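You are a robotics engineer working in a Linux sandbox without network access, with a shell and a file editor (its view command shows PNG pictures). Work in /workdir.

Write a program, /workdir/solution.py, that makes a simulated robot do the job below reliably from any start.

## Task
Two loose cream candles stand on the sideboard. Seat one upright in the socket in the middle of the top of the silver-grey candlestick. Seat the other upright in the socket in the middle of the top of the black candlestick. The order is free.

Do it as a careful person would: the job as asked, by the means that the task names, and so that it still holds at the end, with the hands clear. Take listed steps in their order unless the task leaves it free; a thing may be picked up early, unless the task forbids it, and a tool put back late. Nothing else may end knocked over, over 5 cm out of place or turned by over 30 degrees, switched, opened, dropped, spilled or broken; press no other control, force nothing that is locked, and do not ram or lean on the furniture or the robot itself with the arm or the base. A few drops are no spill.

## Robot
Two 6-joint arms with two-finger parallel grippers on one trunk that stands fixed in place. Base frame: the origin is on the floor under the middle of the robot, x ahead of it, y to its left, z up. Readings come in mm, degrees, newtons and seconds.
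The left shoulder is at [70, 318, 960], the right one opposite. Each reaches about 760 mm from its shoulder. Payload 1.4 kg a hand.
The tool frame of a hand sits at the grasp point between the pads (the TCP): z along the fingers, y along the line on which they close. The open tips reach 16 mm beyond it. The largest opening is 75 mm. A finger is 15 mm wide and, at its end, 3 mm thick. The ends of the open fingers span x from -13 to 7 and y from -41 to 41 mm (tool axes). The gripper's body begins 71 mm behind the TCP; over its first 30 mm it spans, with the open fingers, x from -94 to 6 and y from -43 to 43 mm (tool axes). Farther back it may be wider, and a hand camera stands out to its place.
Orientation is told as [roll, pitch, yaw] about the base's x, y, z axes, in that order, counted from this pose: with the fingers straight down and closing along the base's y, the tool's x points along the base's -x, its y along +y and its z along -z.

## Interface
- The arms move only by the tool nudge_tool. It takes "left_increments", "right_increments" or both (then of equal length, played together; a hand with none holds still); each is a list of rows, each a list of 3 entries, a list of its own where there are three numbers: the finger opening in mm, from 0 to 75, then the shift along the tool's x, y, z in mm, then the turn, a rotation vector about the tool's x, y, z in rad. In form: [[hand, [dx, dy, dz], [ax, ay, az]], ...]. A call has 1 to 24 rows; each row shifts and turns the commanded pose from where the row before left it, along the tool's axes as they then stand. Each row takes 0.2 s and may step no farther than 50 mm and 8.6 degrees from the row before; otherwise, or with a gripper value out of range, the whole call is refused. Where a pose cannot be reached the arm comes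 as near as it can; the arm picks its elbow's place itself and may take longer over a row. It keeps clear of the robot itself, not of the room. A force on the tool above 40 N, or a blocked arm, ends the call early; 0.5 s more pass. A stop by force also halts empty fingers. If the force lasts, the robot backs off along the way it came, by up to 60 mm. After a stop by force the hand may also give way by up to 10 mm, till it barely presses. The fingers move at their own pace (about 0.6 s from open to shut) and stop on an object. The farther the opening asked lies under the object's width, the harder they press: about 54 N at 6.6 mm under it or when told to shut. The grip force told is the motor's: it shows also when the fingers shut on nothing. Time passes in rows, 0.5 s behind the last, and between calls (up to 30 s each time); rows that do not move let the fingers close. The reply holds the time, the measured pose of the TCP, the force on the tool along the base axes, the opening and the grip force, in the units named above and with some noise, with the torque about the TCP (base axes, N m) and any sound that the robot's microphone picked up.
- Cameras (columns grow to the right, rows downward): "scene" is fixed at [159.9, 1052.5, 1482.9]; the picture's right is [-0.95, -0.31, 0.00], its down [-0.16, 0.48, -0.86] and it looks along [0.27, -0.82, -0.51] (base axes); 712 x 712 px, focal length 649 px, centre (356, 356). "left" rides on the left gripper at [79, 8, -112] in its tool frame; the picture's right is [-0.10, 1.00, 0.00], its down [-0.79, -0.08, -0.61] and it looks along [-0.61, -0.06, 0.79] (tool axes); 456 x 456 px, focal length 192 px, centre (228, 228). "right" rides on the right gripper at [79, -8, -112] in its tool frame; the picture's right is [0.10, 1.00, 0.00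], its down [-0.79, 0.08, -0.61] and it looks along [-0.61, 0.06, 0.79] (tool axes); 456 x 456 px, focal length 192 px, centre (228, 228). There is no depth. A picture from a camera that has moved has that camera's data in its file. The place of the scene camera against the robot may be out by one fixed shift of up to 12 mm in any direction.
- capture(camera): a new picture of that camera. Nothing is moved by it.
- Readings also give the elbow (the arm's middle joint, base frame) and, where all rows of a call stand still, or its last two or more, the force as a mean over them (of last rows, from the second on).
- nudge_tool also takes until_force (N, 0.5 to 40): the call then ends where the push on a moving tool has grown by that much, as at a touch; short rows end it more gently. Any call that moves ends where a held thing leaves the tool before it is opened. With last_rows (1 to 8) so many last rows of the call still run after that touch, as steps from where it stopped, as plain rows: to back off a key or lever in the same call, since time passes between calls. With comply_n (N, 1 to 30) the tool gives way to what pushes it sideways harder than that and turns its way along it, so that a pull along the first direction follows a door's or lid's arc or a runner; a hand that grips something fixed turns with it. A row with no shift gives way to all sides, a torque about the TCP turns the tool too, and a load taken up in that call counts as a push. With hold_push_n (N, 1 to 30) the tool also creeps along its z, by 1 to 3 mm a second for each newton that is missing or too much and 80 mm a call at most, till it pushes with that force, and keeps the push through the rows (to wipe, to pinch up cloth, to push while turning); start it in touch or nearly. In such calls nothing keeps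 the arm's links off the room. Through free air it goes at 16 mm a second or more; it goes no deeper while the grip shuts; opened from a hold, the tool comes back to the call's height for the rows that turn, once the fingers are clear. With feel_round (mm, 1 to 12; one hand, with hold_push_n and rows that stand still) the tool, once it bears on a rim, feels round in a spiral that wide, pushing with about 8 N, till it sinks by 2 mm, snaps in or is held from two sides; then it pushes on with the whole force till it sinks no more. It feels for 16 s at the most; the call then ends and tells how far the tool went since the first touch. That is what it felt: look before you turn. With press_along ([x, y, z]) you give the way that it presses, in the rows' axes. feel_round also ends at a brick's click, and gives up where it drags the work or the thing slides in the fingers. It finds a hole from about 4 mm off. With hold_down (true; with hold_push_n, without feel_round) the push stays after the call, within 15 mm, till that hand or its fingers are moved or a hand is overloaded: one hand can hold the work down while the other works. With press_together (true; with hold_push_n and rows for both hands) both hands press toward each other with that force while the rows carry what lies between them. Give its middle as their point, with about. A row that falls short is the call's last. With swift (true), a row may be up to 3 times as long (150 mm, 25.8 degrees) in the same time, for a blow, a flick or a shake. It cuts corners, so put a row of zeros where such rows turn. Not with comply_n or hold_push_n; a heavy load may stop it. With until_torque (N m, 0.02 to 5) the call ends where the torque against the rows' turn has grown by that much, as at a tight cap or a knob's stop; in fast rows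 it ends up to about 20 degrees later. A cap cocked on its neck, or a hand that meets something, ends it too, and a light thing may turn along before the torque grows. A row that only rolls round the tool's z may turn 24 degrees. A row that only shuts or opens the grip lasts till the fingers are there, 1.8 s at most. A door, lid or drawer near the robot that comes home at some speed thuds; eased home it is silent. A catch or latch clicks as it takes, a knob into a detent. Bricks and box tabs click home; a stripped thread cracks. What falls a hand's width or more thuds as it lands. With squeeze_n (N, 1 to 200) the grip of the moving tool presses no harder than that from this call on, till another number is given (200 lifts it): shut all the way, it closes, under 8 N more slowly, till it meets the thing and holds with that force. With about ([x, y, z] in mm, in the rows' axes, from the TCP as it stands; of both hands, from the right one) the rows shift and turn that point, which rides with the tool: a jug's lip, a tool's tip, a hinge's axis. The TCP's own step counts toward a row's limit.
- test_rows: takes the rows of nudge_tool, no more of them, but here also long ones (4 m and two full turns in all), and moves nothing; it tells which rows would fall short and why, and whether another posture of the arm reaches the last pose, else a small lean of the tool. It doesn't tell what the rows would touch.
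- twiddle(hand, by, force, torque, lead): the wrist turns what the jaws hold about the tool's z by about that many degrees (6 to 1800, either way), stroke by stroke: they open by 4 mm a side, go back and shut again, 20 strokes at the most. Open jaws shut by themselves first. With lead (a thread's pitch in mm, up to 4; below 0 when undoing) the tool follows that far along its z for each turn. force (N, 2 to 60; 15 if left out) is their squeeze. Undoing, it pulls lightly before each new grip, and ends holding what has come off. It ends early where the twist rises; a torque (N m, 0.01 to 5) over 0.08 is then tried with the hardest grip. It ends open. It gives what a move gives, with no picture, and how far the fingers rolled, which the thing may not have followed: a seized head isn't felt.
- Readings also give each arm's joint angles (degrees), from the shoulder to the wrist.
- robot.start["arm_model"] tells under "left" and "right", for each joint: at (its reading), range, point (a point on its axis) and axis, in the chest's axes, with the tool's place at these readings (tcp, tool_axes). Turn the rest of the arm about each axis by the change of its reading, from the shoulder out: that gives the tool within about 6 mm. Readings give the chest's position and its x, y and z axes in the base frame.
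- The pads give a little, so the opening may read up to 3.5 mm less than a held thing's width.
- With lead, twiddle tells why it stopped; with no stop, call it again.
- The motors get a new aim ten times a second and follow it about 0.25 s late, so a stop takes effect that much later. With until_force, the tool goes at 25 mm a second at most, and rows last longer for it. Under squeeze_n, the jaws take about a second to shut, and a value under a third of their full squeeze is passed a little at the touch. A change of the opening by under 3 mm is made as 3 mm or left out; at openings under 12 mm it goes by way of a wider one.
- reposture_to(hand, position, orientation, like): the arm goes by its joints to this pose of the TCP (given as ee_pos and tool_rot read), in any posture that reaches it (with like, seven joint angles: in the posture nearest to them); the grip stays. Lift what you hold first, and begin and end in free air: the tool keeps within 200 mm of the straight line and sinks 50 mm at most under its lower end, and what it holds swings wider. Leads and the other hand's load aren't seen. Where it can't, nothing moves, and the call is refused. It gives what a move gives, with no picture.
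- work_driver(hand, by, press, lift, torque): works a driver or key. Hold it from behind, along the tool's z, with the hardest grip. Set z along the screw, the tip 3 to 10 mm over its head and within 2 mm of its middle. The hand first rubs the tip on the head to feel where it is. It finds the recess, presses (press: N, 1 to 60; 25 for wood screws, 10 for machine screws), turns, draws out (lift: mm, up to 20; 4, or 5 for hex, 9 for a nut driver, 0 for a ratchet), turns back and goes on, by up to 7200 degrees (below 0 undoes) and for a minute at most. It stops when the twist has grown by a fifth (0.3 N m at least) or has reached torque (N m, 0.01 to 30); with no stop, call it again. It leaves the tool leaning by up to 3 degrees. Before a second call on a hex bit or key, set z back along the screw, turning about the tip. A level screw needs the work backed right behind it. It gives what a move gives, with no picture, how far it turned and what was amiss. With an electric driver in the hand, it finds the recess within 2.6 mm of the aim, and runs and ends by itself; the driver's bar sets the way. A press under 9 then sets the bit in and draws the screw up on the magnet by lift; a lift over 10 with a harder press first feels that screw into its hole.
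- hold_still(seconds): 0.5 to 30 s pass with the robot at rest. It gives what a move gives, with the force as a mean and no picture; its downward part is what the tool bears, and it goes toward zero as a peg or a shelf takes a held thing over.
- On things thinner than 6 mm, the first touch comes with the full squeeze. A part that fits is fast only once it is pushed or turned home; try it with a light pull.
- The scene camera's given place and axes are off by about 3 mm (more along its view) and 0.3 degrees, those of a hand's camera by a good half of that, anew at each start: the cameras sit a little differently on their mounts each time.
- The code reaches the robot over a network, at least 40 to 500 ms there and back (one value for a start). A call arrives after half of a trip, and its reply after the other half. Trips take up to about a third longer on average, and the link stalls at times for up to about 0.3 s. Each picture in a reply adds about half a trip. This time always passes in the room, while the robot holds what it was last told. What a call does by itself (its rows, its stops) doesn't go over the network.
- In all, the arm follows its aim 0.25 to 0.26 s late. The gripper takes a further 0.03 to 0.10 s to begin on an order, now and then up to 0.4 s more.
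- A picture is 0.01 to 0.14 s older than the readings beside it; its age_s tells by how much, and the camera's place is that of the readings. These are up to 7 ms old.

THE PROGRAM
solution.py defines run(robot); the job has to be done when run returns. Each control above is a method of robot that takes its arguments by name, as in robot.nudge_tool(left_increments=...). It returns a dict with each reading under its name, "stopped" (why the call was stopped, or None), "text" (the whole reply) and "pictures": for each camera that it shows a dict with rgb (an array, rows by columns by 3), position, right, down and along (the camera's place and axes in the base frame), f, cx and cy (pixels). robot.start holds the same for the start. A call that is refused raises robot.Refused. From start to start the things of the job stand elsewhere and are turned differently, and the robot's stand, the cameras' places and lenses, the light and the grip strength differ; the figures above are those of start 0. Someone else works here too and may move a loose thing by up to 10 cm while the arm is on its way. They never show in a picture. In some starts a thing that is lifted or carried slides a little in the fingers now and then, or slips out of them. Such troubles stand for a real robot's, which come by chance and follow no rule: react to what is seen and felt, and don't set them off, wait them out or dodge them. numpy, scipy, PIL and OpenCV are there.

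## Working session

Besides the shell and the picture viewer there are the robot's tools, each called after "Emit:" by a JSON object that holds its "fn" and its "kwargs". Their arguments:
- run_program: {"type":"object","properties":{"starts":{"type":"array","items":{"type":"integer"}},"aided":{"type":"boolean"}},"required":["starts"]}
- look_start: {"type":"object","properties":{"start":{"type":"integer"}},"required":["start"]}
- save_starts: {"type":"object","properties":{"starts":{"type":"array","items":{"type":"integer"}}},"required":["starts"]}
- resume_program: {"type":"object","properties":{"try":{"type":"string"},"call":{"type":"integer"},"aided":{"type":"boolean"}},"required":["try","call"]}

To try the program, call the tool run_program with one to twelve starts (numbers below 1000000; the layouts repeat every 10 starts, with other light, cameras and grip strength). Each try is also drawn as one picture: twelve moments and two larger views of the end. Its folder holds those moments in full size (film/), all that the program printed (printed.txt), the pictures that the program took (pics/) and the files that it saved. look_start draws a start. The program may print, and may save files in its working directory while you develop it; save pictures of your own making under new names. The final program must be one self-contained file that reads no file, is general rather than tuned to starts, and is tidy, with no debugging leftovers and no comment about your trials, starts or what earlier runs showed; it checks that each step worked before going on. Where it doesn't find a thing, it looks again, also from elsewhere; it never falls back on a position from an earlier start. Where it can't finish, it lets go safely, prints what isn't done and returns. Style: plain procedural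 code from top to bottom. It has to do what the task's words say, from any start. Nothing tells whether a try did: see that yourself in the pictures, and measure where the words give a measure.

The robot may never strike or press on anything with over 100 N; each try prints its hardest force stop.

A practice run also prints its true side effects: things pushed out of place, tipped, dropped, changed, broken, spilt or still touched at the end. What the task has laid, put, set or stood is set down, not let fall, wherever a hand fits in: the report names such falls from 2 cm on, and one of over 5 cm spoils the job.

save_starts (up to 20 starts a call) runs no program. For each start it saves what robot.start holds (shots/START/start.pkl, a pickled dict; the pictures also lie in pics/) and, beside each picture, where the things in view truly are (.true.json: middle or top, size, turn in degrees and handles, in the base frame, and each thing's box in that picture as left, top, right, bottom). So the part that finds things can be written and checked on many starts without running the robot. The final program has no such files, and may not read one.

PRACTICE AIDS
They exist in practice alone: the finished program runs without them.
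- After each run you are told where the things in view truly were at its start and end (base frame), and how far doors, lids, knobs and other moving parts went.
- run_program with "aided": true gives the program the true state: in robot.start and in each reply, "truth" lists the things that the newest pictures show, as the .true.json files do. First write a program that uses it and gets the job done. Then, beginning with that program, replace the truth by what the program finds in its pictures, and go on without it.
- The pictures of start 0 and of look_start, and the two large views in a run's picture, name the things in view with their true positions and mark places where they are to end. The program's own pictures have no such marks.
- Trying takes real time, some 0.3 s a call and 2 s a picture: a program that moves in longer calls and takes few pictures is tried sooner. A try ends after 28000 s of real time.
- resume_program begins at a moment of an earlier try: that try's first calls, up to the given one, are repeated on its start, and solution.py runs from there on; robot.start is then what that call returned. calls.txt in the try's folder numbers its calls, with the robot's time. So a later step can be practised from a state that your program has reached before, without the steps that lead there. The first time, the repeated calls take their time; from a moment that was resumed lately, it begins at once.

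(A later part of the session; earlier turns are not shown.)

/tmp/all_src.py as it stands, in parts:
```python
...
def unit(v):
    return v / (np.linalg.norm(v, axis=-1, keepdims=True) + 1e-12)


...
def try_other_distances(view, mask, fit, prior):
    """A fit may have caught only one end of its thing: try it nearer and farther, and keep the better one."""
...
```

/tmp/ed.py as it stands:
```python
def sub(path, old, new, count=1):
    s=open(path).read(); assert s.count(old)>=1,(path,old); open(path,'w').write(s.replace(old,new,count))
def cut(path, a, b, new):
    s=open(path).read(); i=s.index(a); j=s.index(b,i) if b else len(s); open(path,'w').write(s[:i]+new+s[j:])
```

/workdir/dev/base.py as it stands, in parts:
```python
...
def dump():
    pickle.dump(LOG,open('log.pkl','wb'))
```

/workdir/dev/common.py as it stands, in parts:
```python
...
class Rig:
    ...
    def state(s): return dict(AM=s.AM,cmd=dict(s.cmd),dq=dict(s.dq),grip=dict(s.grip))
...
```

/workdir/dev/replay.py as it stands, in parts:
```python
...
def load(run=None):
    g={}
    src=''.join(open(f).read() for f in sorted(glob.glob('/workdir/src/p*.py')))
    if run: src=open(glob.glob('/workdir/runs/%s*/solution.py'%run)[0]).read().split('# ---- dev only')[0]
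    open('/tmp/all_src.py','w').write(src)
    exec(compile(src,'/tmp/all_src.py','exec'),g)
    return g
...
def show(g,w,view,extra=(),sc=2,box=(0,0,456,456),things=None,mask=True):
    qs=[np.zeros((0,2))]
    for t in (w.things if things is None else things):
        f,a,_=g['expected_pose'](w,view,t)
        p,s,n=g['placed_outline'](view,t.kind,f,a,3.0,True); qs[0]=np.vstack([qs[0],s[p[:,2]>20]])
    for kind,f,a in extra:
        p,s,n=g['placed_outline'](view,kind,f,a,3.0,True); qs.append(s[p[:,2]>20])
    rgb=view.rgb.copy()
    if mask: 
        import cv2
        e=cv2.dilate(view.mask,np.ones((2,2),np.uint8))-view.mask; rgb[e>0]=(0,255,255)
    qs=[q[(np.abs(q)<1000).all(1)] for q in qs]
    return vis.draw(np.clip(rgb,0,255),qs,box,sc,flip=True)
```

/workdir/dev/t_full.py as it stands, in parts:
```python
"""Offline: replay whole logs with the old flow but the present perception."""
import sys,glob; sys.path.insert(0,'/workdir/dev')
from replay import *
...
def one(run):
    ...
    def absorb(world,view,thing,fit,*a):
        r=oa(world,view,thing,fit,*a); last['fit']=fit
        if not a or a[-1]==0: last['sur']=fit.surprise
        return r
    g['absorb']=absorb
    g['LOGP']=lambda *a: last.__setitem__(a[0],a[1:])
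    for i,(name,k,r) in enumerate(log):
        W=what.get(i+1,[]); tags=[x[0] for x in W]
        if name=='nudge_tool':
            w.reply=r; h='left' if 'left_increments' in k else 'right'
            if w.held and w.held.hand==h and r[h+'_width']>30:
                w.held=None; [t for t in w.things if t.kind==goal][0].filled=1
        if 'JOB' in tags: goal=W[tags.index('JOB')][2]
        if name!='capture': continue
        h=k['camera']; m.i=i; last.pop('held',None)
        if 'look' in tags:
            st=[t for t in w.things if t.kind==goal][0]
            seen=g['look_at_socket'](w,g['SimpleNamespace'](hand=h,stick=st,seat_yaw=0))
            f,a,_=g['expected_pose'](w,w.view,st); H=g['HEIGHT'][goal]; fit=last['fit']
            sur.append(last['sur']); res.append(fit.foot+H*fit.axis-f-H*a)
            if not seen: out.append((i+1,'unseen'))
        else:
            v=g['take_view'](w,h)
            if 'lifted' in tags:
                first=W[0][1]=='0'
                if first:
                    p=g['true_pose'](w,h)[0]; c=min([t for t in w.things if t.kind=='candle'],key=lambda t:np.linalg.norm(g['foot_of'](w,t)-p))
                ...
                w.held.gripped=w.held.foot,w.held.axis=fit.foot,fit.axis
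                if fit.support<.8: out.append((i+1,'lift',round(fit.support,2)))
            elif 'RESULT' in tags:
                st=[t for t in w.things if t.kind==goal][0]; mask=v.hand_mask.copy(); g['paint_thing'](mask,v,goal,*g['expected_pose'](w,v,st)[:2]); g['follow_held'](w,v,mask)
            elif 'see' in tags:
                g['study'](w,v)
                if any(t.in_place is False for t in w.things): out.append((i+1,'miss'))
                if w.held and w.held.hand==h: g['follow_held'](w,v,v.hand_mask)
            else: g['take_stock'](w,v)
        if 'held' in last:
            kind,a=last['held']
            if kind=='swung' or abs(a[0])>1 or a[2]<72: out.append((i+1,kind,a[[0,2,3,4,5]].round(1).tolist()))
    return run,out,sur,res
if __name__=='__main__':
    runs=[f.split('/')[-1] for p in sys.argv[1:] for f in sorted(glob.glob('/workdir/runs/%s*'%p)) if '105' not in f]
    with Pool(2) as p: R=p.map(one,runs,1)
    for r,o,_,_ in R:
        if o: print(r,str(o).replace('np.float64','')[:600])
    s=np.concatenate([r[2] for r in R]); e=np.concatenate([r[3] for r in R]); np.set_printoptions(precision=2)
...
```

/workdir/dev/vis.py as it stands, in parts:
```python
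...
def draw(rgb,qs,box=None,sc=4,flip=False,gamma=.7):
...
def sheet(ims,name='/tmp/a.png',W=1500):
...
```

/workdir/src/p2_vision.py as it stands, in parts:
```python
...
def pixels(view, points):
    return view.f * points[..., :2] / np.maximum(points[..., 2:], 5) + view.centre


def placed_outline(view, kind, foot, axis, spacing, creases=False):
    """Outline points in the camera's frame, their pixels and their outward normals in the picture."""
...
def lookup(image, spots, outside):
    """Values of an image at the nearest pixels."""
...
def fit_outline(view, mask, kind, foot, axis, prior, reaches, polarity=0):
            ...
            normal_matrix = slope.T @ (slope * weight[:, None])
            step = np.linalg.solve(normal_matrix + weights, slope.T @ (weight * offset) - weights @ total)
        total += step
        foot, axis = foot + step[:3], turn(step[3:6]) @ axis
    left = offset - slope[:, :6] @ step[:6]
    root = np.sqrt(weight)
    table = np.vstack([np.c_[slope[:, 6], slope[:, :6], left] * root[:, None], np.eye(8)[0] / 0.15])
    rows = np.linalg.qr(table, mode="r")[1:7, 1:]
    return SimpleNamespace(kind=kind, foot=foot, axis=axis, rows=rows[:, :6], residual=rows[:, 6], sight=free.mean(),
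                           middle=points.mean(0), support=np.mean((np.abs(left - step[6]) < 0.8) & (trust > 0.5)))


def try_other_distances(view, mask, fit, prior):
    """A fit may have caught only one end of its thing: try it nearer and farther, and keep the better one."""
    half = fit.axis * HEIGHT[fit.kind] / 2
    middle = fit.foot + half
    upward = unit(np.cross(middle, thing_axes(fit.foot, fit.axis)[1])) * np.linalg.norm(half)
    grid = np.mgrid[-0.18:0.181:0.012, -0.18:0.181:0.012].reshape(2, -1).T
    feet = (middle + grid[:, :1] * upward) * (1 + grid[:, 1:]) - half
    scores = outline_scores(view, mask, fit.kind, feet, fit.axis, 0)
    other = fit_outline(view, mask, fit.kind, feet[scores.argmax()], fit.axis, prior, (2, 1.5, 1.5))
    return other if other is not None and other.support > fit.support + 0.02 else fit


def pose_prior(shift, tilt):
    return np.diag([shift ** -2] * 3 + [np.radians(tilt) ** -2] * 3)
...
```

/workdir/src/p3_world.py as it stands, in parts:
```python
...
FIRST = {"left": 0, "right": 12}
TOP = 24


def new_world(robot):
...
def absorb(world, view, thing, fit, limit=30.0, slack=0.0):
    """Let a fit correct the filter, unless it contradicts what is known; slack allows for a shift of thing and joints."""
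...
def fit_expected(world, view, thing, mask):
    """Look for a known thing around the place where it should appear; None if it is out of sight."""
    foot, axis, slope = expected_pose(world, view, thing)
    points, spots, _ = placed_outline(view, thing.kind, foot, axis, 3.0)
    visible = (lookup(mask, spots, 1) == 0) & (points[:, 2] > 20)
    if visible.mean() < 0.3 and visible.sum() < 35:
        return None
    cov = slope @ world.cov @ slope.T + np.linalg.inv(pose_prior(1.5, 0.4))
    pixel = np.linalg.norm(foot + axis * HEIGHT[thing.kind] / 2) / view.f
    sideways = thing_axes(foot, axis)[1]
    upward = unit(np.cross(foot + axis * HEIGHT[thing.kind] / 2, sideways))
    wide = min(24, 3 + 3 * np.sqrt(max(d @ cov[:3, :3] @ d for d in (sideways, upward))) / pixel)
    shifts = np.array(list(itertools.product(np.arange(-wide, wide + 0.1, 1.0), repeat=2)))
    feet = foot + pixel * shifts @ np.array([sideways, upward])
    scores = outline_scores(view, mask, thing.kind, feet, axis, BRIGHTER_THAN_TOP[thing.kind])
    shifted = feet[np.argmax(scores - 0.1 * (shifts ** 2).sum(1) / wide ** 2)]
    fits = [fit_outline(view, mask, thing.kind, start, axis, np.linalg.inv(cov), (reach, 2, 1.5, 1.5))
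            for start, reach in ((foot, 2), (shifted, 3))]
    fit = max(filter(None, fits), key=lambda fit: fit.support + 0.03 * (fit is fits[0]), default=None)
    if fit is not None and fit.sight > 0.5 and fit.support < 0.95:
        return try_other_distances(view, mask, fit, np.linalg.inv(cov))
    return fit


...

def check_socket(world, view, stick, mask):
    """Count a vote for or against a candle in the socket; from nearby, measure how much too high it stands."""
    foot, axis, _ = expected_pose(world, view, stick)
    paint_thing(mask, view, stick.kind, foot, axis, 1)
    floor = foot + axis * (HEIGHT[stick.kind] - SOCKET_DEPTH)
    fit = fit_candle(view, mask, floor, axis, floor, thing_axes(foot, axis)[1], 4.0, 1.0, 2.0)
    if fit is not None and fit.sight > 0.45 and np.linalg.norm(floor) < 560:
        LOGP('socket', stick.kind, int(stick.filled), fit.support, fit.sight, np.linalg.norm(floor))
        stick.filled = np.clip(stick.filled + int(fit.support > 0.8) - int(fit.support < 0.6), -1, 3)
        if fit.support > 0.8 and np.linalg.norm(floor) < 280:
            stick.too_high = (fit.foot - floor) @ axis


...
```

View /tmp/a.png

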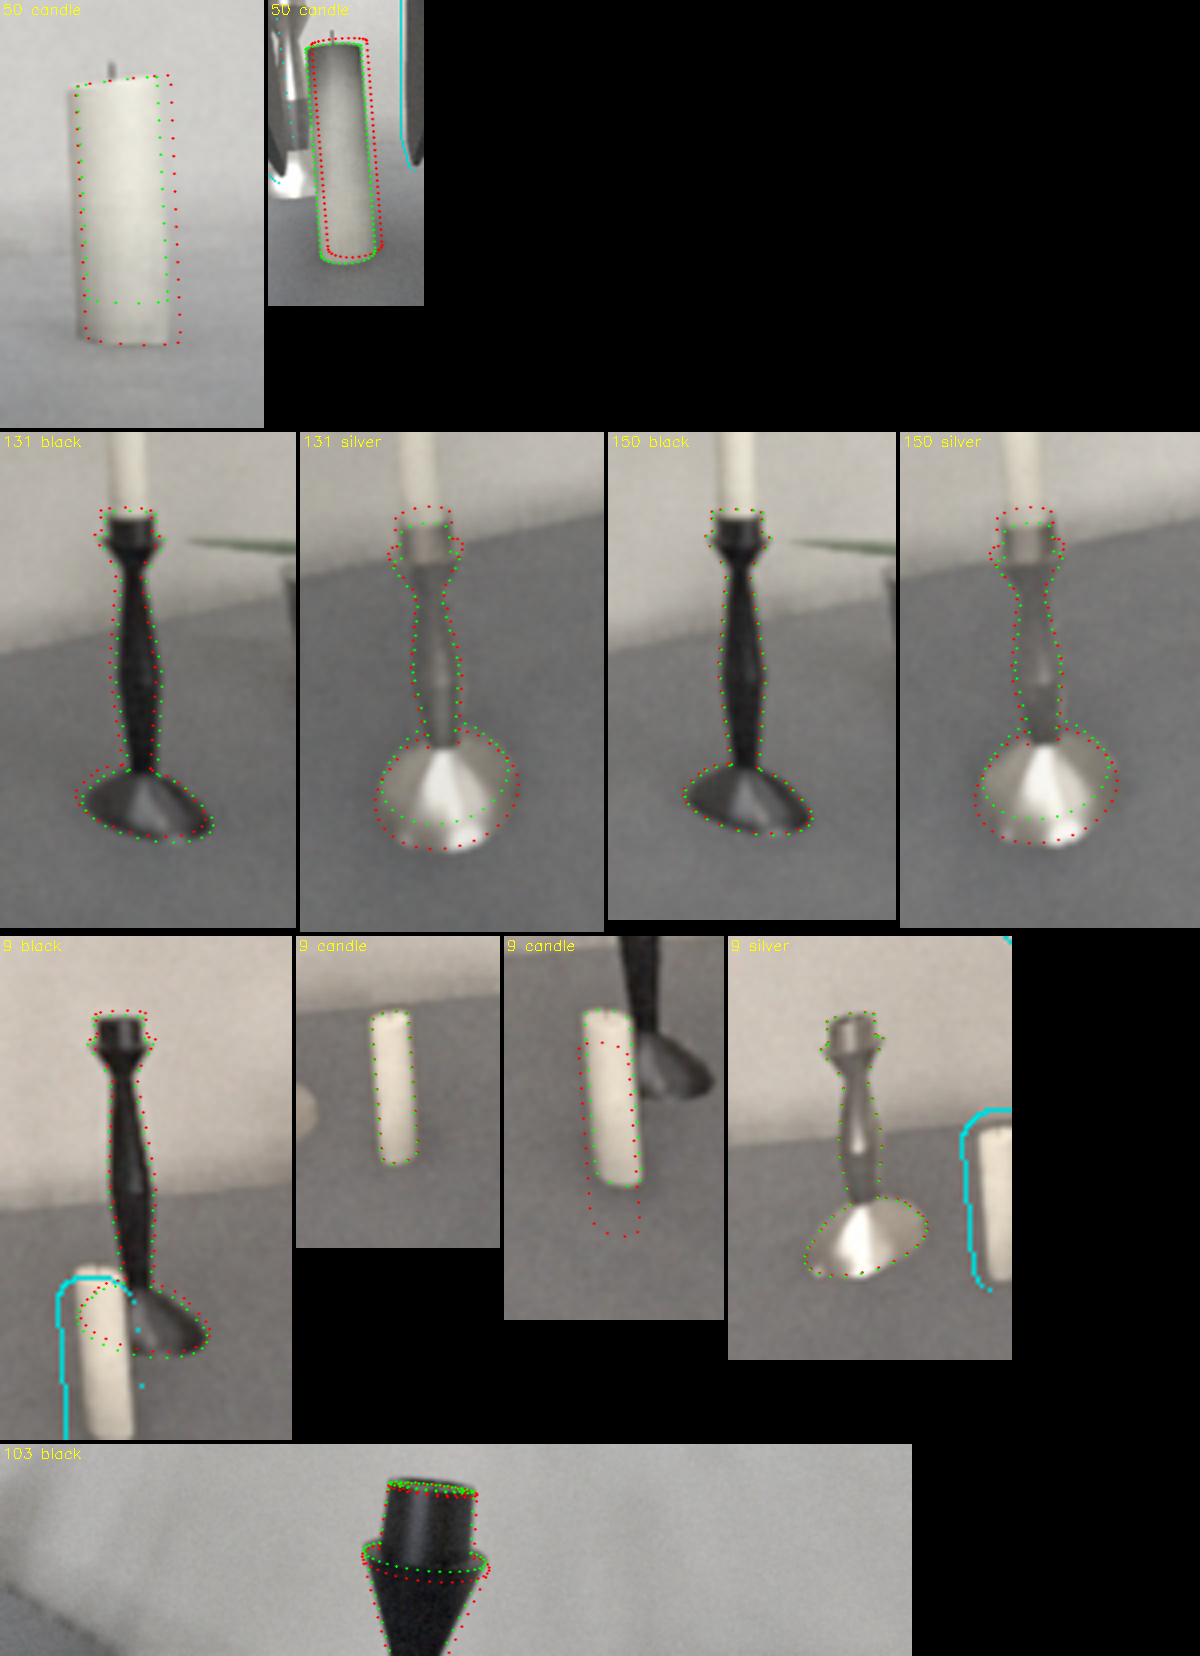

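```bash
cd /workdir && export OMP_NUM_THREADS=1 && python3 - <<'E'
exec(open('/tmp/ed.py').read())
p='src/p3_world.py'
sub(p,'"""Look for a known thing around the place where it should appear; None if it is out of sight."""','"""Fits of a known thing around the place where it should appear, the best first; none if it is out of sight."""')
sub(p,'''    if visible.mean() < 0.3 and visible.sum() < 35:
        return None
''','''    if visible.mean() < 0.3 and visible.sum() < 35:
        return []
''')
cut(p,'    fit = max(filter(None, fits)','def check_socket','''    fits = sorted(filter(None, fits), key=lambda fit: -fit.support - 0.03 * (fit is fits[0]))
    if fits and fits[0].sight > 0.5 and fits[0].support < 0.95:
        return [try_other_distances(view, mask, fits[0], np.linalg.inv(cov)), *fits]
    return fits


def recognise(world, view, thing, mask):
    """True if a known thing is seen in its place, False if it isn't there, None if one can't tell."""
    fits = fit_expected(world, view, thing, mask)
    if not fits:
        return None
    least = max(fits[0].support - MARGIN, 0.5 if thing.kind == "silver" else 0.6)
    for (limit, slack), fit in itertools.product([(30, 0), (12, 5), (20, 30)], fits):
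        clear = fit.sight > 0.5 or fit.support > 0.8
        if fit.support > least and (clear or not slack) and absorb(world, view, thing, fit, limit, slack):
            thing.missed = 0
            return True
    thing.missed += fits[0].sight > 0.5
    return False if fits[0].sight > 0.5 else None


''')
sub(p,'TOP = 24\n','TOP = 24\nimport os; MARGIN = float(os.environ.get("MARGIN", 0.1))\n')
E
sed -n 20,60p dev/t_sv.py
```

```text
    st=dict(slack=0,miss=0,new=0,sur=[],sup=[])
    oa=g['absorb']; cur=[0]
    def absorb(world,view,thing,fit,limit=30.,slack=0.):
        r=oa(world,view,thing,fit,limit,slack)
        if r: st['slack']+=slack>0; st['new']+=thing.seen==1; st['sur'].append(fit.surprise); st['sup'].append(fit.support)
        if verbose:
            sd=np.sqrt(np.diag(world.cov))
            print(cur[0],view.hand,thing.kind,thing.seen,r,'sl',slack,'sur %.1f sup %.2f sight %.2f'%(fit.surprise,fit.support,fit.sight),g['foot_of'](world,thing)[:2]-truth(thing),sd[thing.index:thing.index+2],np.degrees(g['joint_offsets'](world,view.hand)))
        return r
    g['absorb']=absorb
    if hook: hook(g,w,cur)
    n=0; errs=None; t0=time.process_time()
    for i,(name,k,r) in enumerate(log):
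        cur[0]=i+1
        if name=='nudge_tool': w.reply=r
        if name!='capture' or k['camera']=='scene': continue
        m.i=i; v=g['take_view'](w,k['camera']); n+=1
        if n<=8: g['take_stock'](w,v)
        else: g['study'](w,v)
        miss=[t.kind for t in w.things if t.in_place is False]; st['miss']+=len(miss)
        if verbose and miss: print(i+1,'MISS',miss)
        if n==8: errs=[(t.kind[0],g['foot_of'](w,t)[:2]-truth(t),np.sqrt(np.diag(w.cov))[t.index:t.index+2]) for t in w.things]; lack=g['lacking'](w)
    if errs is None: return run,None
    return run,dict(err=max(np.linalg.norm(e) for _,e,_ in errs),ex=max(abs(e[0]) for _,e,_ in errs),z=max(np.abs(e/s).max() for _,e,s in errs),n=len(errs),lack=lack,slack=st['slack'],miss=st['miss'],new=st['new'],sur=np.mean(st['sur']),sup=np.mean(st['sup']),low=int(np.sum(np.array(st['sup'])<.75)),t=time.process_time()-t0,off=np.degrees(np.r_[w.state[:6],w.state[12:18]]))
if __name__=='__main__':
    if len(sys.argv)>1 and 'start' in sys.argv[1]: print(one(sys.argv[1],True)); sys.exit()
    seen={}
    for f in sorted(glob.glob('/workdir/runs/*/log.pkl')):
        r=f.split('/')[-2]
        if int(r[:3])>=8: seen[r.split('start')[1]]=r
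    with Pool(2) as p: R=[x for x in p.map(one,sorted(seen.values()),1) if x[1]]
    for r,d in R:
        if d['z']>8 or d['err']>17 or d['slack']>1 or d['miss'] or d['new']!=4 or d['lack']: print(r,' '.join('%s %s'%(k,round(v,2) if isinstance(v,float) else v) for k,v in d.items() if k!='off'))
    print(len(R),{k:round(float(np.mean([d[k] for _,d in R])),2) for k in('err','ex','z','slack','miss','new','sur','sup','low','t')})
    o=np.array([d['off'] for _,d in R]).reshape(-1,6); np.set_printoptions(precision=2); print('offset mean',o.mean(0),'sd',o.std(0),'max',np.abs(o).max(0))
```

```bash
cd /workdir && export OMP_NUM_THREADS=1 && python3 - <<'E'
exec(open('/tmp/ed.py').read())
p='dev/t_full.py'
sub(p,"        r=oa(world,view,thing,fit,*a); last['fit']=fit\n","""        p0=g['foot_of'](world,thing).copy(); n0=thing.seen
        r=oa(world,view,thing,fit,*a); last['fit']=fit
        d=np.linalg.norm(g['foot_of'](world,thing)-p0)
        if r and len(a)>1 and a[1] and d>6: out.append((m.i,'jump',thing.kind,n0,round(d)))
""")
sub(p,"            if w.held and w.held.hand==h and r[h+'_width']>30:","            if w.held and w.held.hand==h and r[h+'_width']<14: w.held=None\n            if w.held and w.held.hand==h and r[h+'_width']>30:")
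sub(p,"if '105' not in f]","if '105' not in f and f[-10:] not in ('021_start2','021_start8','021_start9')]")
sub(p,"            else: g['take_stock'](w,v)\n","            else:\n                g['take_stock'](w,v)\n                if any(t.in_place is False for t in w.things): out.append((i+1,'svmiss'))\n")
E
for m in 0.001 0.1 0.2; do echo MARGIN $m; MARGIN=$m python3 dev/t_full.py 019 020 021; done
```

```text
MARGIN 0.001
019_start116 [(20, 'jump', 'candle', 7, 25), (25, 'jump', 'candle', 9, 49), (27, 'jump', 'candle', 10, 11)]
020_start130 [(71, 'liftslide', (-2.2))]
020_start132 [(17, 'jump', 'candle', 5, 24)]
020_start135 [(69, 'lift', (0.76))]
020_start136 [(25, 'jump', 'candle', 9, 10)]
020_start137 [(31, 'lift', (0.65))]
020_start141 [(62, 'jump', 'candle', 11, 6)]
021_start1 [(23, 'jump', 'candle', 7, 36), (33, 'jump', 'candle', 10, 9)]
021_start3 [(53, 'lift', (0.76))]
021_start6 [(131, 'miss'), (150, 'miss')]
021_start7 [(9, 'jump', 'candle', 1, 34), (20, 'svmiss'), (56, 'lift', (0.73))]
213 surprise [ 1.35  4.33 10.42 12.56] rim residual rms [0.08 0.19 0.31]
MARGIN 0.1
019_start116 [(20, 'jump', 'candle', 7, 25), (25, 'jump', 'candle', 9, 49), (33, 'jump', 'candle', 11, 11)]
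020_start130 [(71, 'liftslide', (-2.2))]
020_start132 [(17, 'jump', 'candle', 5, 24)]
020_start135 [(69, 'lift', (0.76))]
020_start137 [(31, 'lift', (0.65))]
021_start1 [(23, 'jump', 'candle', 7, 36), (33, 'jump', 'candle', 10, 9)]
021_start3 [(53, 'lift', (0.76))]
021_start7 [(9, 'jump', 'candle', 1, 6), (56, 'lift', (0.73))]
213 surprise [ 1.34  4.31 10.42 12.56] rim residual rms [0.08 0.19 0.3 ]
MARGIN 0.2
020_start130 [(71, 'liftslide', (-2.2))]
020_start132 [(17, 'jump', 'candle', 5, 24)]
020_start135 [(69, 'lift', (0.76))]
020_start137 [(31, 'lift', (0.65))]
021_start1 [(23, 'jump', 'candle', 7, 36), (33, 'jump', 'candle', 10, 9)]
021_start3 [(53, 'lift', (0.76))]
021_start7 [(9, 'jump', 'candle', 1, 6), (56, 'lift', (0.73))]
213 surprise [ 1.35  4.41 11.15 12.56] rim residual rms [0.08 0.19 0.31]
```

```bash
cd /workdir && export OMP_NUM_THREADS=1 && cat > /tmp/t41.py <<'E'
import sys; sys.path.insert(0,'/workdir/dev')
from replay import *
import t_full, cv2
ims=[]
for arg in sys.argv[1:]:
    run,kind,calls=arg.split(':'); calls=[int(c) for c in calls.split(',')]
    old=t_full.load; n=[0]
    def load2():
        g=old(); orc=g['recognise']; tv=g['take_view']
        def take_view(w,h): v=tv(w,h); n[0]=w.robot.i; return v
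        g['take_view']=take_view
        def recognise(w,v,t,mask):
            e=g['expected_pose'](w,v,t); fits=g['fit_expected'](w,v,t,mask); p0=g['foot_of'](w,t).copy()
            r=orc(w,v,t,mask)
            if n[0] in calls and fits and t.kind==kind:
                print(run,n[0],v.hand,p0,g['foot_of'](w,t)-p0,r,[(round(f.support,2),round(getattr(f,'surprise',-1))) for f in fits],'sight %.2f'%fits[0].sight)
                S=[g['placed_outline'](v,t.kind,*x,3.,True)[1] for x in [e[:2],(fits[0].foot,fits[0].axis)]]
                rgb=v.rgb.copy(); ed=cv2.dilate(mask,np.ones((2,2),np.uint8))-mask; rgb[ed>0]=(0,200,200)
                a=np.vstack(S); box=np.r_[a.min(0)-15,a.max(0)+15]
                im=vis.draw(np.clip(rgb,0,255),S,box,4 if np.ptp(a,axis=0).max()<70 else 2,flip=True).copy(); cv2.putText(im,'%s %d'%(run[9:],n[0]),(2,14),0,.5,(255,255,0),1); ims.append(im)
            return r
        g['recognise']=recognise
        return g
    t_full.load=load2; t_full.one(run); t_full.load=old
vis.sheet(ims)
E
MARGIN=0.1 python3 /tmp/t41.py 019_start116:candle:20,25,33 020_start132:candle:17 021_start1:candle:23,33 | sed 's/np.float64//g'
```

```text
019_start116 20 right [420.4 182.9 880.9] [ 0.  -0.1  0.1] True [((0.81), -1), ((0.81), -1), ((0.81), -1)] sight 1.00
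019_start116 20 right [481.4  44.2 880.9] [12.2 21.6 -0. ] True [((0.94), -1), ((0.76), -1), ((0.73), -1)] sight 1.00
019_start116 25 left [420.3 182.8 881.1] [ 0.4 -0.5  0.1] True [((0.94), -1), ((0.94), -1), ((0.94), -1)] sight 1.00
019_start116 25 left [481.3  44.  881.2] [ 35.8 -33.9  -0. ] True [((0.87), -1), ((0.72), -1), ((0.71), -1)] sight 1.00
019_start116 33 left [498.5  27.1 881.2] [-6.5  8.7 -0.1] True [((1.0), -1), ((0.69), -1)] sight 1.00
020_start132 17 right [458.  333.9 879.6] [ 0.2 -0.2 -0.4] True [((0.75), -1), ((0.75), -1), ((0.71), -1)] sight 1.00
020_start132 17 right [472.1 174.4 879.2] [11.6 21.5 -0. ] True [((0.93), -1), ((0.71), -1), ((0.71), -1)] sight 1.00
021_start1 23 right [395.3  18.5 881.3] [-0.3 -0.4  0.4] True [((0.92), -1), ((0.92), -1), ((0.91), -1)] sight 1.00
021_start1 23 right [490.2  86.7 881.6] [25.1 25.9 -0. ] True [((0.92), -1), ((0.69), -1), ((0.71), -1)] sight 0.79
021_start1 33 right [503.6 100.8 882.7] [-6.8 -5.6 -0.1] True [((0.96), -1), ((0.37), -1)] sight 1.00
```

View /tmp/a.png

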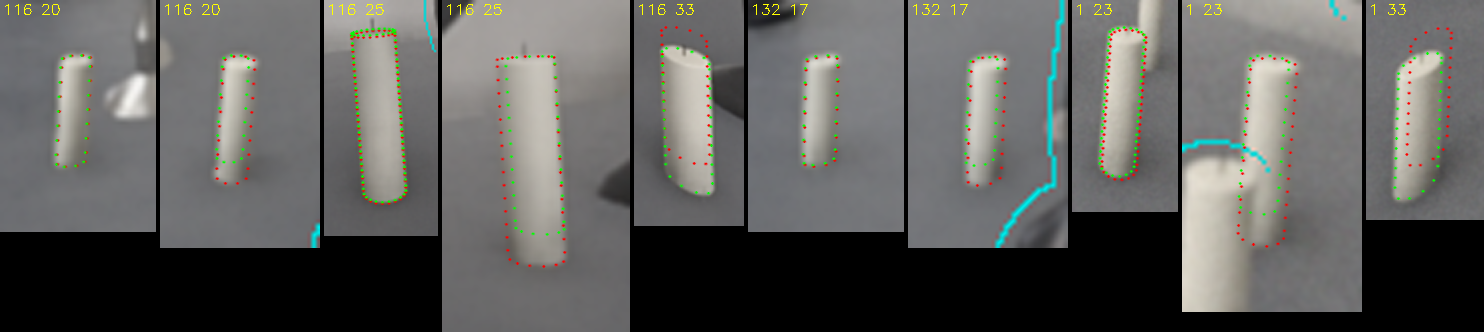

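```bash
cd /workdir && export OMP_NUM_THREADS=1 && sed -i 's/if int(r\[:3\])>=8:/if 8<=int(r[:3])!=21:/' dev/t_sv.py && for m in 0.001 0.3 1; do echo MARGIN $m; MARGIN=$m python3 dev/t_sv.py | head -n -1; done
```

```text
MARGIN 0.001
010_start46 err 6.36 ex 3.13 z 1.9 n 4 lack [] slack 2 miss 0 new 4 sur 4.55 sup 0.94 low 0 t 3.7
013_start61 err 11.44 ex 10.71 z 4.98 n 4 lack [] slack 1 miss 0 new 5 sur 5.6 sup 0.94 low 1 t 3.74
014_start71 err 10.11 ex 9.93 z 5.93 n 4 lack [] slack 2 miss 0 new 4 sur 5.83 sup 0.9 low 3 t 3.41
017_start87 err 10.75 ex 7.79 z 3.48 n 4 lack [] slack 2 miss 0 new 4 sur 4.64 sup 0.92 low 1 t 3.2
018_start101 err 8.71 ex 7.98 z 4.56 n 4 lack [] slack 0 miss 0 new 5 sur 5.93 sup 0.92 low 1 t 3.68
018_start106 err 3.5 ex 2.2 z 1.07 n 4 lack [] slack 2 miss 0 new 4 sur 5.98 sup 0.92 low 1 t 3.52
019_start111 err 11.83 ex 11.35 z 6.19 n 4 lack [] slack 2 miss 0 new 4 sur 5.88 sup 0.93 low 1 t 3.36
019_start116 err 10.86 ex 4.96 z 3.07 n 4 lack [] slack 3 miss 0 new 4 sur 4.84 sup 0.92 low 1 t 3.36
020_start132 err 15.21 ex 15.15 z 6.78 n 4 lack [] slack 2 miss 0 new 4 sur 3.65 sup 0.91 low 3 t 3.66
020_start141 err 8.08 ex 8.01 z 3.46 n 4 lack [] slack 1 miss 0 new 5 sur 4.84 sup 0.93 low 0 t 3.78
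64 {'err': 9.83, 'ex': 7.69, 'z': 3.91, 'slack': 0.34, 'miss': 0.0, 'new': 4.05, 'sur': 4.63, 'sup': 0.94, 'low': 0.72, 't': 3.37}
MARGIN 0.3
013_start61 err 9.3 ex 8.53 z 4.75 n 4 lack [] slack 0 miss 0 new 5 sur 5.86 sup 0.94 low 2 t 3.77
020_start141 err 7.59 ex 7.54 z 3.29 n 4 lack [] slack 1 miss 0 new 5 sur 4.5 sup 0.93 low 0 t 4.4
64 {'err': 9.82, 'ex': 7.63, 'z': 3.91, 'slack': 0.06, 'miss': 0.0, 'new': 4.03, 'sur': 4.54, 'sup': 0.94, 'low': 0.83, 't': 3.41}
MARGIN 1
013_start61 err 9.3 ex 8.53 z 4.75 n 4 lack [] slack 0 miss 0 new 5 sur 5.86 sup 0.94 low 2 t 3.62
020_start141 err 7.59 ex 7.54 z 3.29 n 4 lack [] slack 1 miss 0 new 5 sur 4.5 sup 0.93 low 0 t 4.19
64 {'err': 9.82, 'ex': 7.63, 'z': 3.91, 'slack': 0.06, 'miss': 0.0, 'new': 4.03, 'sur': 4.54, 'sup': 0.94, 'low': 0.83, 't': 3.45}
```

```bash
cd /workdir && export OMP_NUM_THREADS=1 && python3 - <<'E'
exec(open('/tmp/ed.py').read())
p='src/p3_world.py'
sub(p,'import os; MARGIN = float(os.environ.get("MARGIN", 0.1))\n','')
sub(p,'fits[0].support - MARGIN','fits[0].support - 0.3')
E
cat > dev/t_moved.py <<'E'
"""Offline: shift the belief about the target before its looks, and see that it is corrected or noticed."""
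import sys,glob,copy; sys.path.insert(0,'/workdir/dev')
from replay import *
import t_full
from multiprocessing import Pool
def one(run):
    rng=np.random.default_rng(int(run.split('start')[1])); res=[]
    log=pickle.load(open('/workdir/runs/%s/log.pkl'%run,'rb'))
    tr=[l.split() for l in open('/workdir/runs/%s/trace.txt'%run)]
    seq=[]; cur=None
    for p in tr:
        if p[1]=='JOB': cur=['candle',[]]; goal=p[3]; seq.append(cur)
        if p[1]=='lifted' and p[2]=='20': cur=[goal,[]]; seq.append(cur)
        if p[1] in('see','look') and cur is not None: cur[1].append((int(p[0]),p[1]))
        if p[1]=='RESULT': cur=None
    first={s[1][0][0]:s for s in seq if s[1]}
    old=t_full.load
    def load2():
        g=old(); tv=g['take_view']; busy=[0]
        def take_view(w,h):
            m=w.robot; i=m.i+1
            if not busy[0] and i in first:
                busy[0]=1; kind,calls=first[i]; outs=[]
                for size in (0,3,6,12,20,35):
                    w.robot=None; rp=w.reply; w.reply=None; w.view=None; W=copy.deepcopy(w); w.robot=W.robot=m; w.reply=rp
                    W.reply=log[calls[-1][0]-2][2]; p=g['true_pose'](W,h)[0]
                    t=min([t for t in W.things if t.kind==kind],key=lambda t:np.linalg.norm(g['foot_of'](W,t)-p))
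                    a=rng.uniform(0,7); W.state[t.index:t.index+2]+=size*np.array([np.cos(a),np.sin(a)]); ok=True
                    for n,(c,what) in enumerate(calls):
                        W.reply=[e for e in log[:c] if e[0]=='nudge_tool'][-1][2]; m.i=c-1
                        if what=='see':
                            v=tv(W,h); g['study'](W,v)
                            if t.in_place is False or (n and not t.in_place): ok=False; break
                        elif g['look_at_socket'](W,g['SimpleNamespace'](hand=h,stick=t,seat_yaw=0)) in ((False,None) if n==1 else (False,)): ok=False; break
                    rel=g['foot_of'](W,t)-g['true_pose'](W,h)[0]
                    if size==0: ref=rel
                    else: outs.append(np.linalg.norm(rel-ref) if ok else -1)
                res.append((run,kind,outs)); busy[0]=0; m.i=i-1
            return tv(w,h)
        g['take_view']=take_view
        return g
    t_full.load=load2; t_full.one(run); t_full.load=old
    return res
if __name__=='__main__':
    runs=[f.split('/')[-1] for p in sys.argv[1:] for f in sorted(glob.glob('/workdir/runs/%s*'%p))]
    with Pool(2) as p: R=sum(p.map(one,runs,1),[])
    for kind in('candle','silver','black'):
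        A=np.array([r[2] for r in R if r[1]==kind]); print(kind,len(A),'noticed',(A<0).sum(0),'max err',A.max(0))
    for r in R:
        if max(r[2])>1.5: print(r[0],r[1],np.array(r[2]))
E
time python3 dev/t_moved.py 020
```

```text
candle 24 noticed [ 0  0  0 13 17] max err [ 2.8  5.2  6.6 17.8 36.7]
silver 12 noticed [ 0  0  0  3 12] max err [ 1.2  3.   1.8  2.7 -1. ]
black 12 noticed [0 0 0 3 7] max err [1.6 1.9 3.6 1.3 0.6]
020_start131 candle [ 2.   2.3  0.7  0.3 28.7]
020_start131 black [ 0.2  1.9  3.6  1.3 -1. ]
020_start131 candle [ 2.8  0.8  6.6  0.8 36.2]
020_start131 silver [ 0.5  1.7  0.3  0.2 -1. ]
020_start132 black [0.6 1.6 0.4 0.2 0.5]
020_start133 candle [ 2.   5.2  0.2 -1.  -1. ]
020_start133 black [ 0.8  1.7  1.2 -1.  -1. ]
020_start134 candle [ 0.2  0.2  0.2  8.6 -1. ]
020_start135 candle [ 1.9  0.5  0.4 -1.  -1. ]
020_start135 candle [ 1.   0.4  0.4 17.8 -1. ]
020_start136 candle [ 1.7  0.1  0.5  0.3 -1. ]
020_start136 black [ 0.8  1.1  1.6  1.1 -1. ]
020_start137 candle [0.8 1.2 0.7 3.4 0.6]
020_start137 silver [ 0.6  3.   0.7  1.4 -1. ]
020_start137 candle [ 0.8  1.6  1.4 -1.  -1. ]
020_start137 black [0.5 1.1 2.6 0.4 0.6]
020_start138 silver [ 0.7  1.6  1.8  2.7 -1. ]
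020_start138 candle [ 2.2  0.5  0.4 -1.  -1. ]
020_start138 black [1.3 0.6 2.6 0.8 0.5]
020_start139 candle [ 1.7  1.6  1.7 -1.  14.8]
020_start140 candle [ 1.8  3.5  1.4 -1.  -1. ]
020_start140 black [ 0.6  1.7  0.3  0.9 -1. ]
020_start141 candle [ 1.1  1.   1.7  1.4 -1. ]
020_start141 black [ 1.6  1.7  0.5  0.5 -1. ]
020_start141 candle [ 0.5  1.9  3.8 -1.  36.7]
real	1m19.791s
user	2m29.129s
sys	0m2.296s
```

```bash
cd /workdir && export OMP_NUM_THREADS=1 && cp -r src bak/src_022pre && python3 - <<'E'
exec(open('/tmp/ed.py').read())
p='src/p2_vision.py'
sub(p,'''    return SimpleNamespace(kind=kind, foot=foot, axis=axis, rows=rows[:, :6], residual=rows[:, 6], sight=free.mean(),
                           middle=points.mean(0), support=np.mean((np.abs(left - step[6]) < 0.8) & (trust > 0.5)))
''','''    return SimpleNamespace(kind=kind, foot=foot, axis=axis, rows=rows[:, :6], residual=rows[:, 6], sight=free.mean(),
                           middle=points.mean(0), support=np.mean((np.abs(left - step[6]) < 0.8) & (trust > 0.5)))


def crispness(view, mask, fit):
    """How sharply edges stand out on a fitted outline, with its ends counting as much as its sides; 1 at best."""
    points, spots, normals = placed_outline(view, fit.kind, fit.foot, fit.axis, 1.0)
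    free = lookup(mask, spots, 1) == 0
    grid = (spots[:, None] + normals[:, None] * np.array([-3, -1.2, 1.2, 3])[:, None]).astype(np.float32)
    rises = np.diff(cv2.remap(view.rgb, grid[..., 0], grid[..., 1], cv2.INTER_CUBIC), axis=1)
    ridge = np.maximum(0, np.linalg.norm(rises[:, 1], axis=1) - np.linalg.norm(rises[:, ::2], axis=2).mean(1) * 1.33)
    sharp = ridge / (ridge + SAT)
    lengthwise = unit(pixels(view, points + fit.axis) - spots)
    at_end = np.abs((lengthwise * normals).sum(1)) > 0.5
    return np.mean([sharp[part].sum() / max(part.sum(), 4) for part in (free & at_end, free & ~at_end)])
SAT=8
''')
E
cat > /tmp/t42.py <<'E'
"""Collect candidate fits with their error against the reference pose."""
import sys,glob,copy; sys.path.insert(0,'/workdir/dev')
from replay import *
import t_full
from multiprocessing import Pool
def one(run):
    rng=np.random.default_rng(1); res=[]; old=t_full.load
    def load2():
        g=old(); orc=g['recognise']
        def recognise(w,v,t,mask):
            if t.seen>3 and t.kind=='candle':
                fits=g['fit_expected'](w,v,t,mask); ref=g['expected_pose'](w,v,t)[0]
                if fits and fits[0].sight>.5:
                    cand=[(0,f) for f in fits]; keep=w.state.copy()
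                    d=g['unit']((g['foot_of'](w,t)-g['true_camera'](w,v)[0])[:2]); D=np.linalg.norm(ref)
                    for s in (-.12,.12):
                        w.state=keep.copy(); w.state[t.index:t.index+2]+=s*D*d; cand+=[(1,f) for f in g['fit_expected'](w,v,t,mask)]
                    w.state=keep
                    rows=[]
                    for k,f in cand:
                        cs=[]
                        for S in (3,8,20): g['SAT']=S; cs.append(g['crispness'](v,mask,f))
                        mid=f.foot+37*f.axis; rm=ref+37*g['expected_pose'](w,v,t)[1]
                        rows.append([k,np.linalg.norm(mid)/np.linalg.norm(rm)-1,np.degrees(np.arccos(min(1,g['unit'](mid)@g['unit'](rm)))),f.support,*cs])
                    res.append((run,w.robot.i,D,np.array(rows)))
            return orc(w,v,t,mask)
        g['recognise']=recognise
        return g
    t_full.load=load2; t_full.one(run); t_full.load=old
    return res
runs=[f.split('/')[-1] for p in ('019','020','021_start0','021_start1') for f in sorted(glob.glob('/workdir/runs/%s*'%p))]
with Pool(2) as p: R=sum(p.map(one,runs,1),[])
pickle.dump(R,open('/tmp/cands.pkl','wb'))
E
python3 /tmp/t42.py; cat > /tmp/t43.py <<'E'
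import pickle,numpy as np
np.set_printoptions(suppress=True,precision=2,linewidth=200)
R=pickle.load(open('/tmp/cands.pkl','rb')); D=[];N=[]
for run,i,dist,a in R:
    good=(np.abs(a[:,1])<.03); bad=np.abs(a[:,1])>.07
    g0=good&(a[:,0]==0)
    if g0.any() and bad.any():
        D.append(a[g0,3:].max(0)-a[bad,3:].max(0)); N.append((run,i,round(dist)))
D=np.array(D); print(len(R),len(D))
for q in (0,1,2,5,10,25,50): print(q,np.percentile(D,q,axis=0))
for k in np.argsort(D[:,2])[:10]: print(N[k],D[k])
E
python3 /tmp/t43.py
```

```text
429 429
0 [-0.28 -0.27 -0.22 -0.17]
1 [-0.23 -0.21 -0.16 -0.13]
2 [-0.19 -0.18 -0.14 -0.1 ]
5 [-0.1  -0.12 -0.09 -0.05]
10 [-0.03 -0.04 -0.02  0.02]
25 [0.05 0.12 0.13 0.13]
50 [0.09 0.23 0.25 0.25]
('020_start141', 20, 600) [-0.18 -0.27 -0.22 -0.15]
('020_start131', 23, 371) [-0.26 -0.21 -0.2  -0.17]
('019_start111', 20, 598) [ 0.02 -0.21 -0.19 -0.14]
('019_start111', 23, 371) [-0.12 -0.17 -0.18 -0.16]
('020_start131', 20, 600) [ 0.04 -0.21 -0.16 -0.11]
('019_start112', 17, 582) [ 0.01 -0.22 -0.15 -0.09]
('019_start110', 21, 705) [-0.2  -0.19 -0.15 -0.11]
('020_start132', 21, 655) [ 0.09 -0.22 -0.15 -0.08]
('021_start0', 39, 735) [ 0.19 -0.22 -0.15 -0.08]
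('020_start141', 25, 308) [-0.07 -0.13 -0.13 -0.11]
```

```bash
cd /workdir && export OMP_NUM_THREADS=1 && python3 - <<'E'
exec(open('/tmp/ed.py').read())
p='src/p2_vision.py'
cut(p,'def crispness(','def try_other','''def crispness(view, mask, fit):
    points, spots, normals = placed_outline(view, fit.kind, fit.foot, fit.axis, 1.0)
    free = lookup(mask, spots, 1) == 0
    grid = (spots[:, None] + normals[:, None] * np.array([-4.5, -1.5, 1.5, 4.5])[:, None]).astype(np.float32)
    rises = np.diff(cv2.remap(view.rgb, grid[..., 0], grid[..., 1], cv2.INTER_CUBIC), axis=1)
    h = (points - fit.foot) @ fit.axis
    out = []
    for part in h < 0.1, h > 74.9:
        r = rises[part & free]
        out += [np.linalg.norm(r[:, 1], axis=1).mean() if len(r) > 2 else np.nan, np.linalg.norm(r[:, ::2], axis=2).mean() if len(r) > 2 else np.nan]
    return out


''')
sub('/tmp/t42.py',"                        for S in (3,8,20): g['SAT']=S; cs.append(g['crispness'](v,mask,f))\n","                        cs=g['crispness'](v,mask,f)\n")
E
python3 /tmp/t42.py; cat > /tmp/t43.py <<'E'
import pickle,numpy as np
np.set_printoptions(suppress=True,precision=2,linewidth=200)
R=pickle.load(open('/tmp/cands.pkl','rb')); D=[];N=[];G=[];B=[]
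def meas(a):
    out=[a[:,3]]
    for k,S in ((0,10),(0,25),(1,10),(1,25)):
        r=np.maximum(0,a[:,[4,6]]-k*a[:,[5,7]]); s=np.nan_to_num(r/(r+S),nan=.3)
        out+=[s.mean(1),np.sqrt(s.prod(1))]
    return np.array(out).T
for run,i,dist,a in R:
    good=(np.abs(a[:,1])<.03); bad=np.abs(a[:,1])>.07
    g0=good&(a[:,0]==0)
    if g0.any() and bad.any():
        m=meas(a); D.append(m[g0].max(0)-m[bad].max(0)); N.append((run,i,round(dist))); G.append(m[g0].max(0)); B.append(m[bad].max(0))
D=np.array(D); print(len(R),len(D))
for q in (0,1,2,5,10,25,50): print(q,np.percentile(D,q,axis=0))
for q in (0,1,2,5,10,50): print('good',q,np.percentile(G,q,axis=0))
for q in (100,99,98,95,90,50): print('bad',q,np.percentile(B,q,axis=0))
for k in np.argsort(D[:,6])[:10]: print(N[k],D[k])
E
python3 /tmp/t43.py
```

```text
429 429
0 [-0.28 -0.16 -0.23 -0.08 -0.11 -0.28 -0.73 -0.18 -0.54]
1 [-0.23 -0.03 -0.04 -0.05 -0.06 -0.13 -0.14 -0.09 -0.16]
2 [-0.19 -0.02 -0.02 -0.03 -0.03 -0.02 -0.03 -0.03 -0.03]
5 [-0.1  -0.   -0.   -0.   -0.    0.02  0.02  0.03  0.04]
10 [-0.03  0.01  0.01  0.02  0.02  0.05  0.05  0.07  0.08]
25 [0.05 0.04 0.04 0.06 0.07 0.1  0.11 0.15 0.17]
50 [0.09 0.07 0.07 0.12 0.12 0.21 0.23 0.25 0.3 ]
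good 0 [0.64 0.58 0.51 0.51 0.46 0.43 0.   0.33 0.  ]
good 1 [0.65 0.81 0.8  0.63 0.63 0.53 0.46 0.41 0.33]
good 2 [0.7  0.81 0.81 0.65 0.64 0.65 0.61 0.49 0.44]
good 5 [0.78 0.84 0.84 0.68 0.67 0.76 0.75 0.59 0.56]
good 10 [0.83 0.86 0.85 0.71 0.71 0.8  0.8  0.63 0.62]
good 50 [0.96 0.92 0.92 0.82 0.82 0.9  0.9  0.78 0.78]
bad 100 [1.   0.94 0.94 0.86 0.86 0.91 0.91 0.81 0.8 ]
bad 99 [0.98 0.93 0.93 0.83 0.83 0.89 0.89 0.77 0.76]
bad 98 [0.97 0.92 0.92 0.83 0.82 0.88 0.87 0.75 0.74]
bad 95 [0.96 0.91 0.91 0.81 0.81 0.86 0.86 0.72 0.71]
bad 90 [0.94 0.9  0.9  0.8  0.79 0.84 0.83 0.7  0.68]
bad 50 [0.85 0.82 0.82 0.66 0.65 0.65 0.62 0.47 0.42]
('020_start141', 23, 372) [ 0.03 -0.04 -0.04 -0.05 -0.06 -0.28 -0.73 -0.17 -0.54]
('021_start0', 37, 714) [-0.19 -0.07 -0.08 -0.08 -0.11 -0.19 -0.58 -0.1  -0.39]
('021_start1', 23, 370) [-0.21 -0.03 -0.03 -0.05 -0.06 -0.23 -0.35 -0.18 -0.33]
('021_start1', 25, 306) [ 0.05 -0.05 -0.05 -0.07 -0.07 -0.17 -0.21 -0.14 -0.19]
('020_start141', 25, 308) [-0.07 -0.04 -0.04 -0.06 -0.06 -0.15 -0.17 -0.15 -0.18]
('019_start111', 23, 371) [-0.12 -0.01 -0.01 -0.02 -0.03 -0.07 -0.08 -0.08 -0.11]
('019_start116', 27, 279) [ 0.   -0.16 -0.23 -0.03 -0.07 -0.01 -0.07  0.13  0.1 ]
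('020_start131', 20, 600) [ 0.04 -0.02 -0.02 -0.04 -0.04 -0.04 -0.05 -0.06 -0.07]
('021_start0', 39, 735) [ 0.19 -0.02 -0.02 -0.04 -0.04 -0.03 -0.03 -0.03 -0.04]
('020_start141', 20, 600) [-0.18 -0.01 -0.01 -0.02 -0.02 -0.02 -0.02 -0.04 -0.04]
```

```bash
cd /workdir && export OMP_NUM_THREADS=1 && cp bak/src_022pre/p2_vision.py src/ && python3 - <<'E'
s=open('/workdir/dev/t_moved.py').read()
s=s.replace("v=tv(W,h); g['study'](W,v)\n","""v=tv(W,h); e0=g['expected_pose'](W,v,t); mk=g['hidden_parts'](W,v,t); fits=g['fit_expected'](W,v,t,mk); g['study'](W,v)
                            shots.append((v,e0,g['expected_pose'](W,v,t),[round(f.support,2) for f in fits],t.in_place,mk))
""").replace("a=rng.uniform(0,7);","shots=[]; a=rng.uniform(0,7);")
s=s.replace("                res.append((run","""                    if size and outs[-1]>5 and kind=='candle':
                        import cv2
                        for v,e0,e1,su,ip,mk in shots:
                            S=[g['placed_outline'](v,t.kind,*x[:2],3.,True)[1] for x in (e0,e1)]; a=np.vstack(S)
                            rgb=v.rgb.copy(); ed=cv2.dilate(mk,np.ones((2,2),np.uint8))-mk; rgb[ed>0]=(0,200,200)
                            im=vis.draw(np.clip(rgb,0,255),S,np.r_[a.min(0)-22,a.max(0)+22],2,flip=True).copy(); cv2.putText(im,'%s %d'%(run[9:],size),(2,14),0,.5,(255,255,0),1); IMS.append(im); print(run,size,su,ip)
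                res.append((run""")
s=s[:s.index("if __name__")]+"IMS=[]\nfor r in sys.argv[1:]: one(r)\nvis.sheet(IMS)\n"
open('/tmp/t44.py','w').write(s)
E
python3 /tmp/t44.py 020_start131 020_start135 020_start139 | sed 's/np.float64//g'
```

```text
020_start131 35 [(0.96), (0.85), (0.35)] True
020_start131 35 [(0.92), (0.82), (0.8)] True
020_start131 35 [(0.79), (0.77), (0.73)] True
020_start131 12 [(1.0), (0.96)] True
020_start131 12 [(0.89), (0.89), (0.86)] True
020_start131 12 [(0.94), (0.94), (0.81)] True
020_start131 35 [(0.76), (0.76), (0.69)] True
020_start131 35 [(0.84), (0.81), (0.73)] True
020_start131 35 [(0.83), (0.79), (0.77)] True
020_start135 20 [(0.95), (0.95), (0.76)] True
020_start135 20 [(0.87), (0.87), (0.87)] True
020_start135 20 [(0.89), (0.89), (0.81)] True
020_start139 35 [(1.0), (0.92), (0.46)] True
020_start139 35 [(0.74), (0.74), (0.69)] True
020_start139 35 [(0.96), (0.93), (0.84)] True
```

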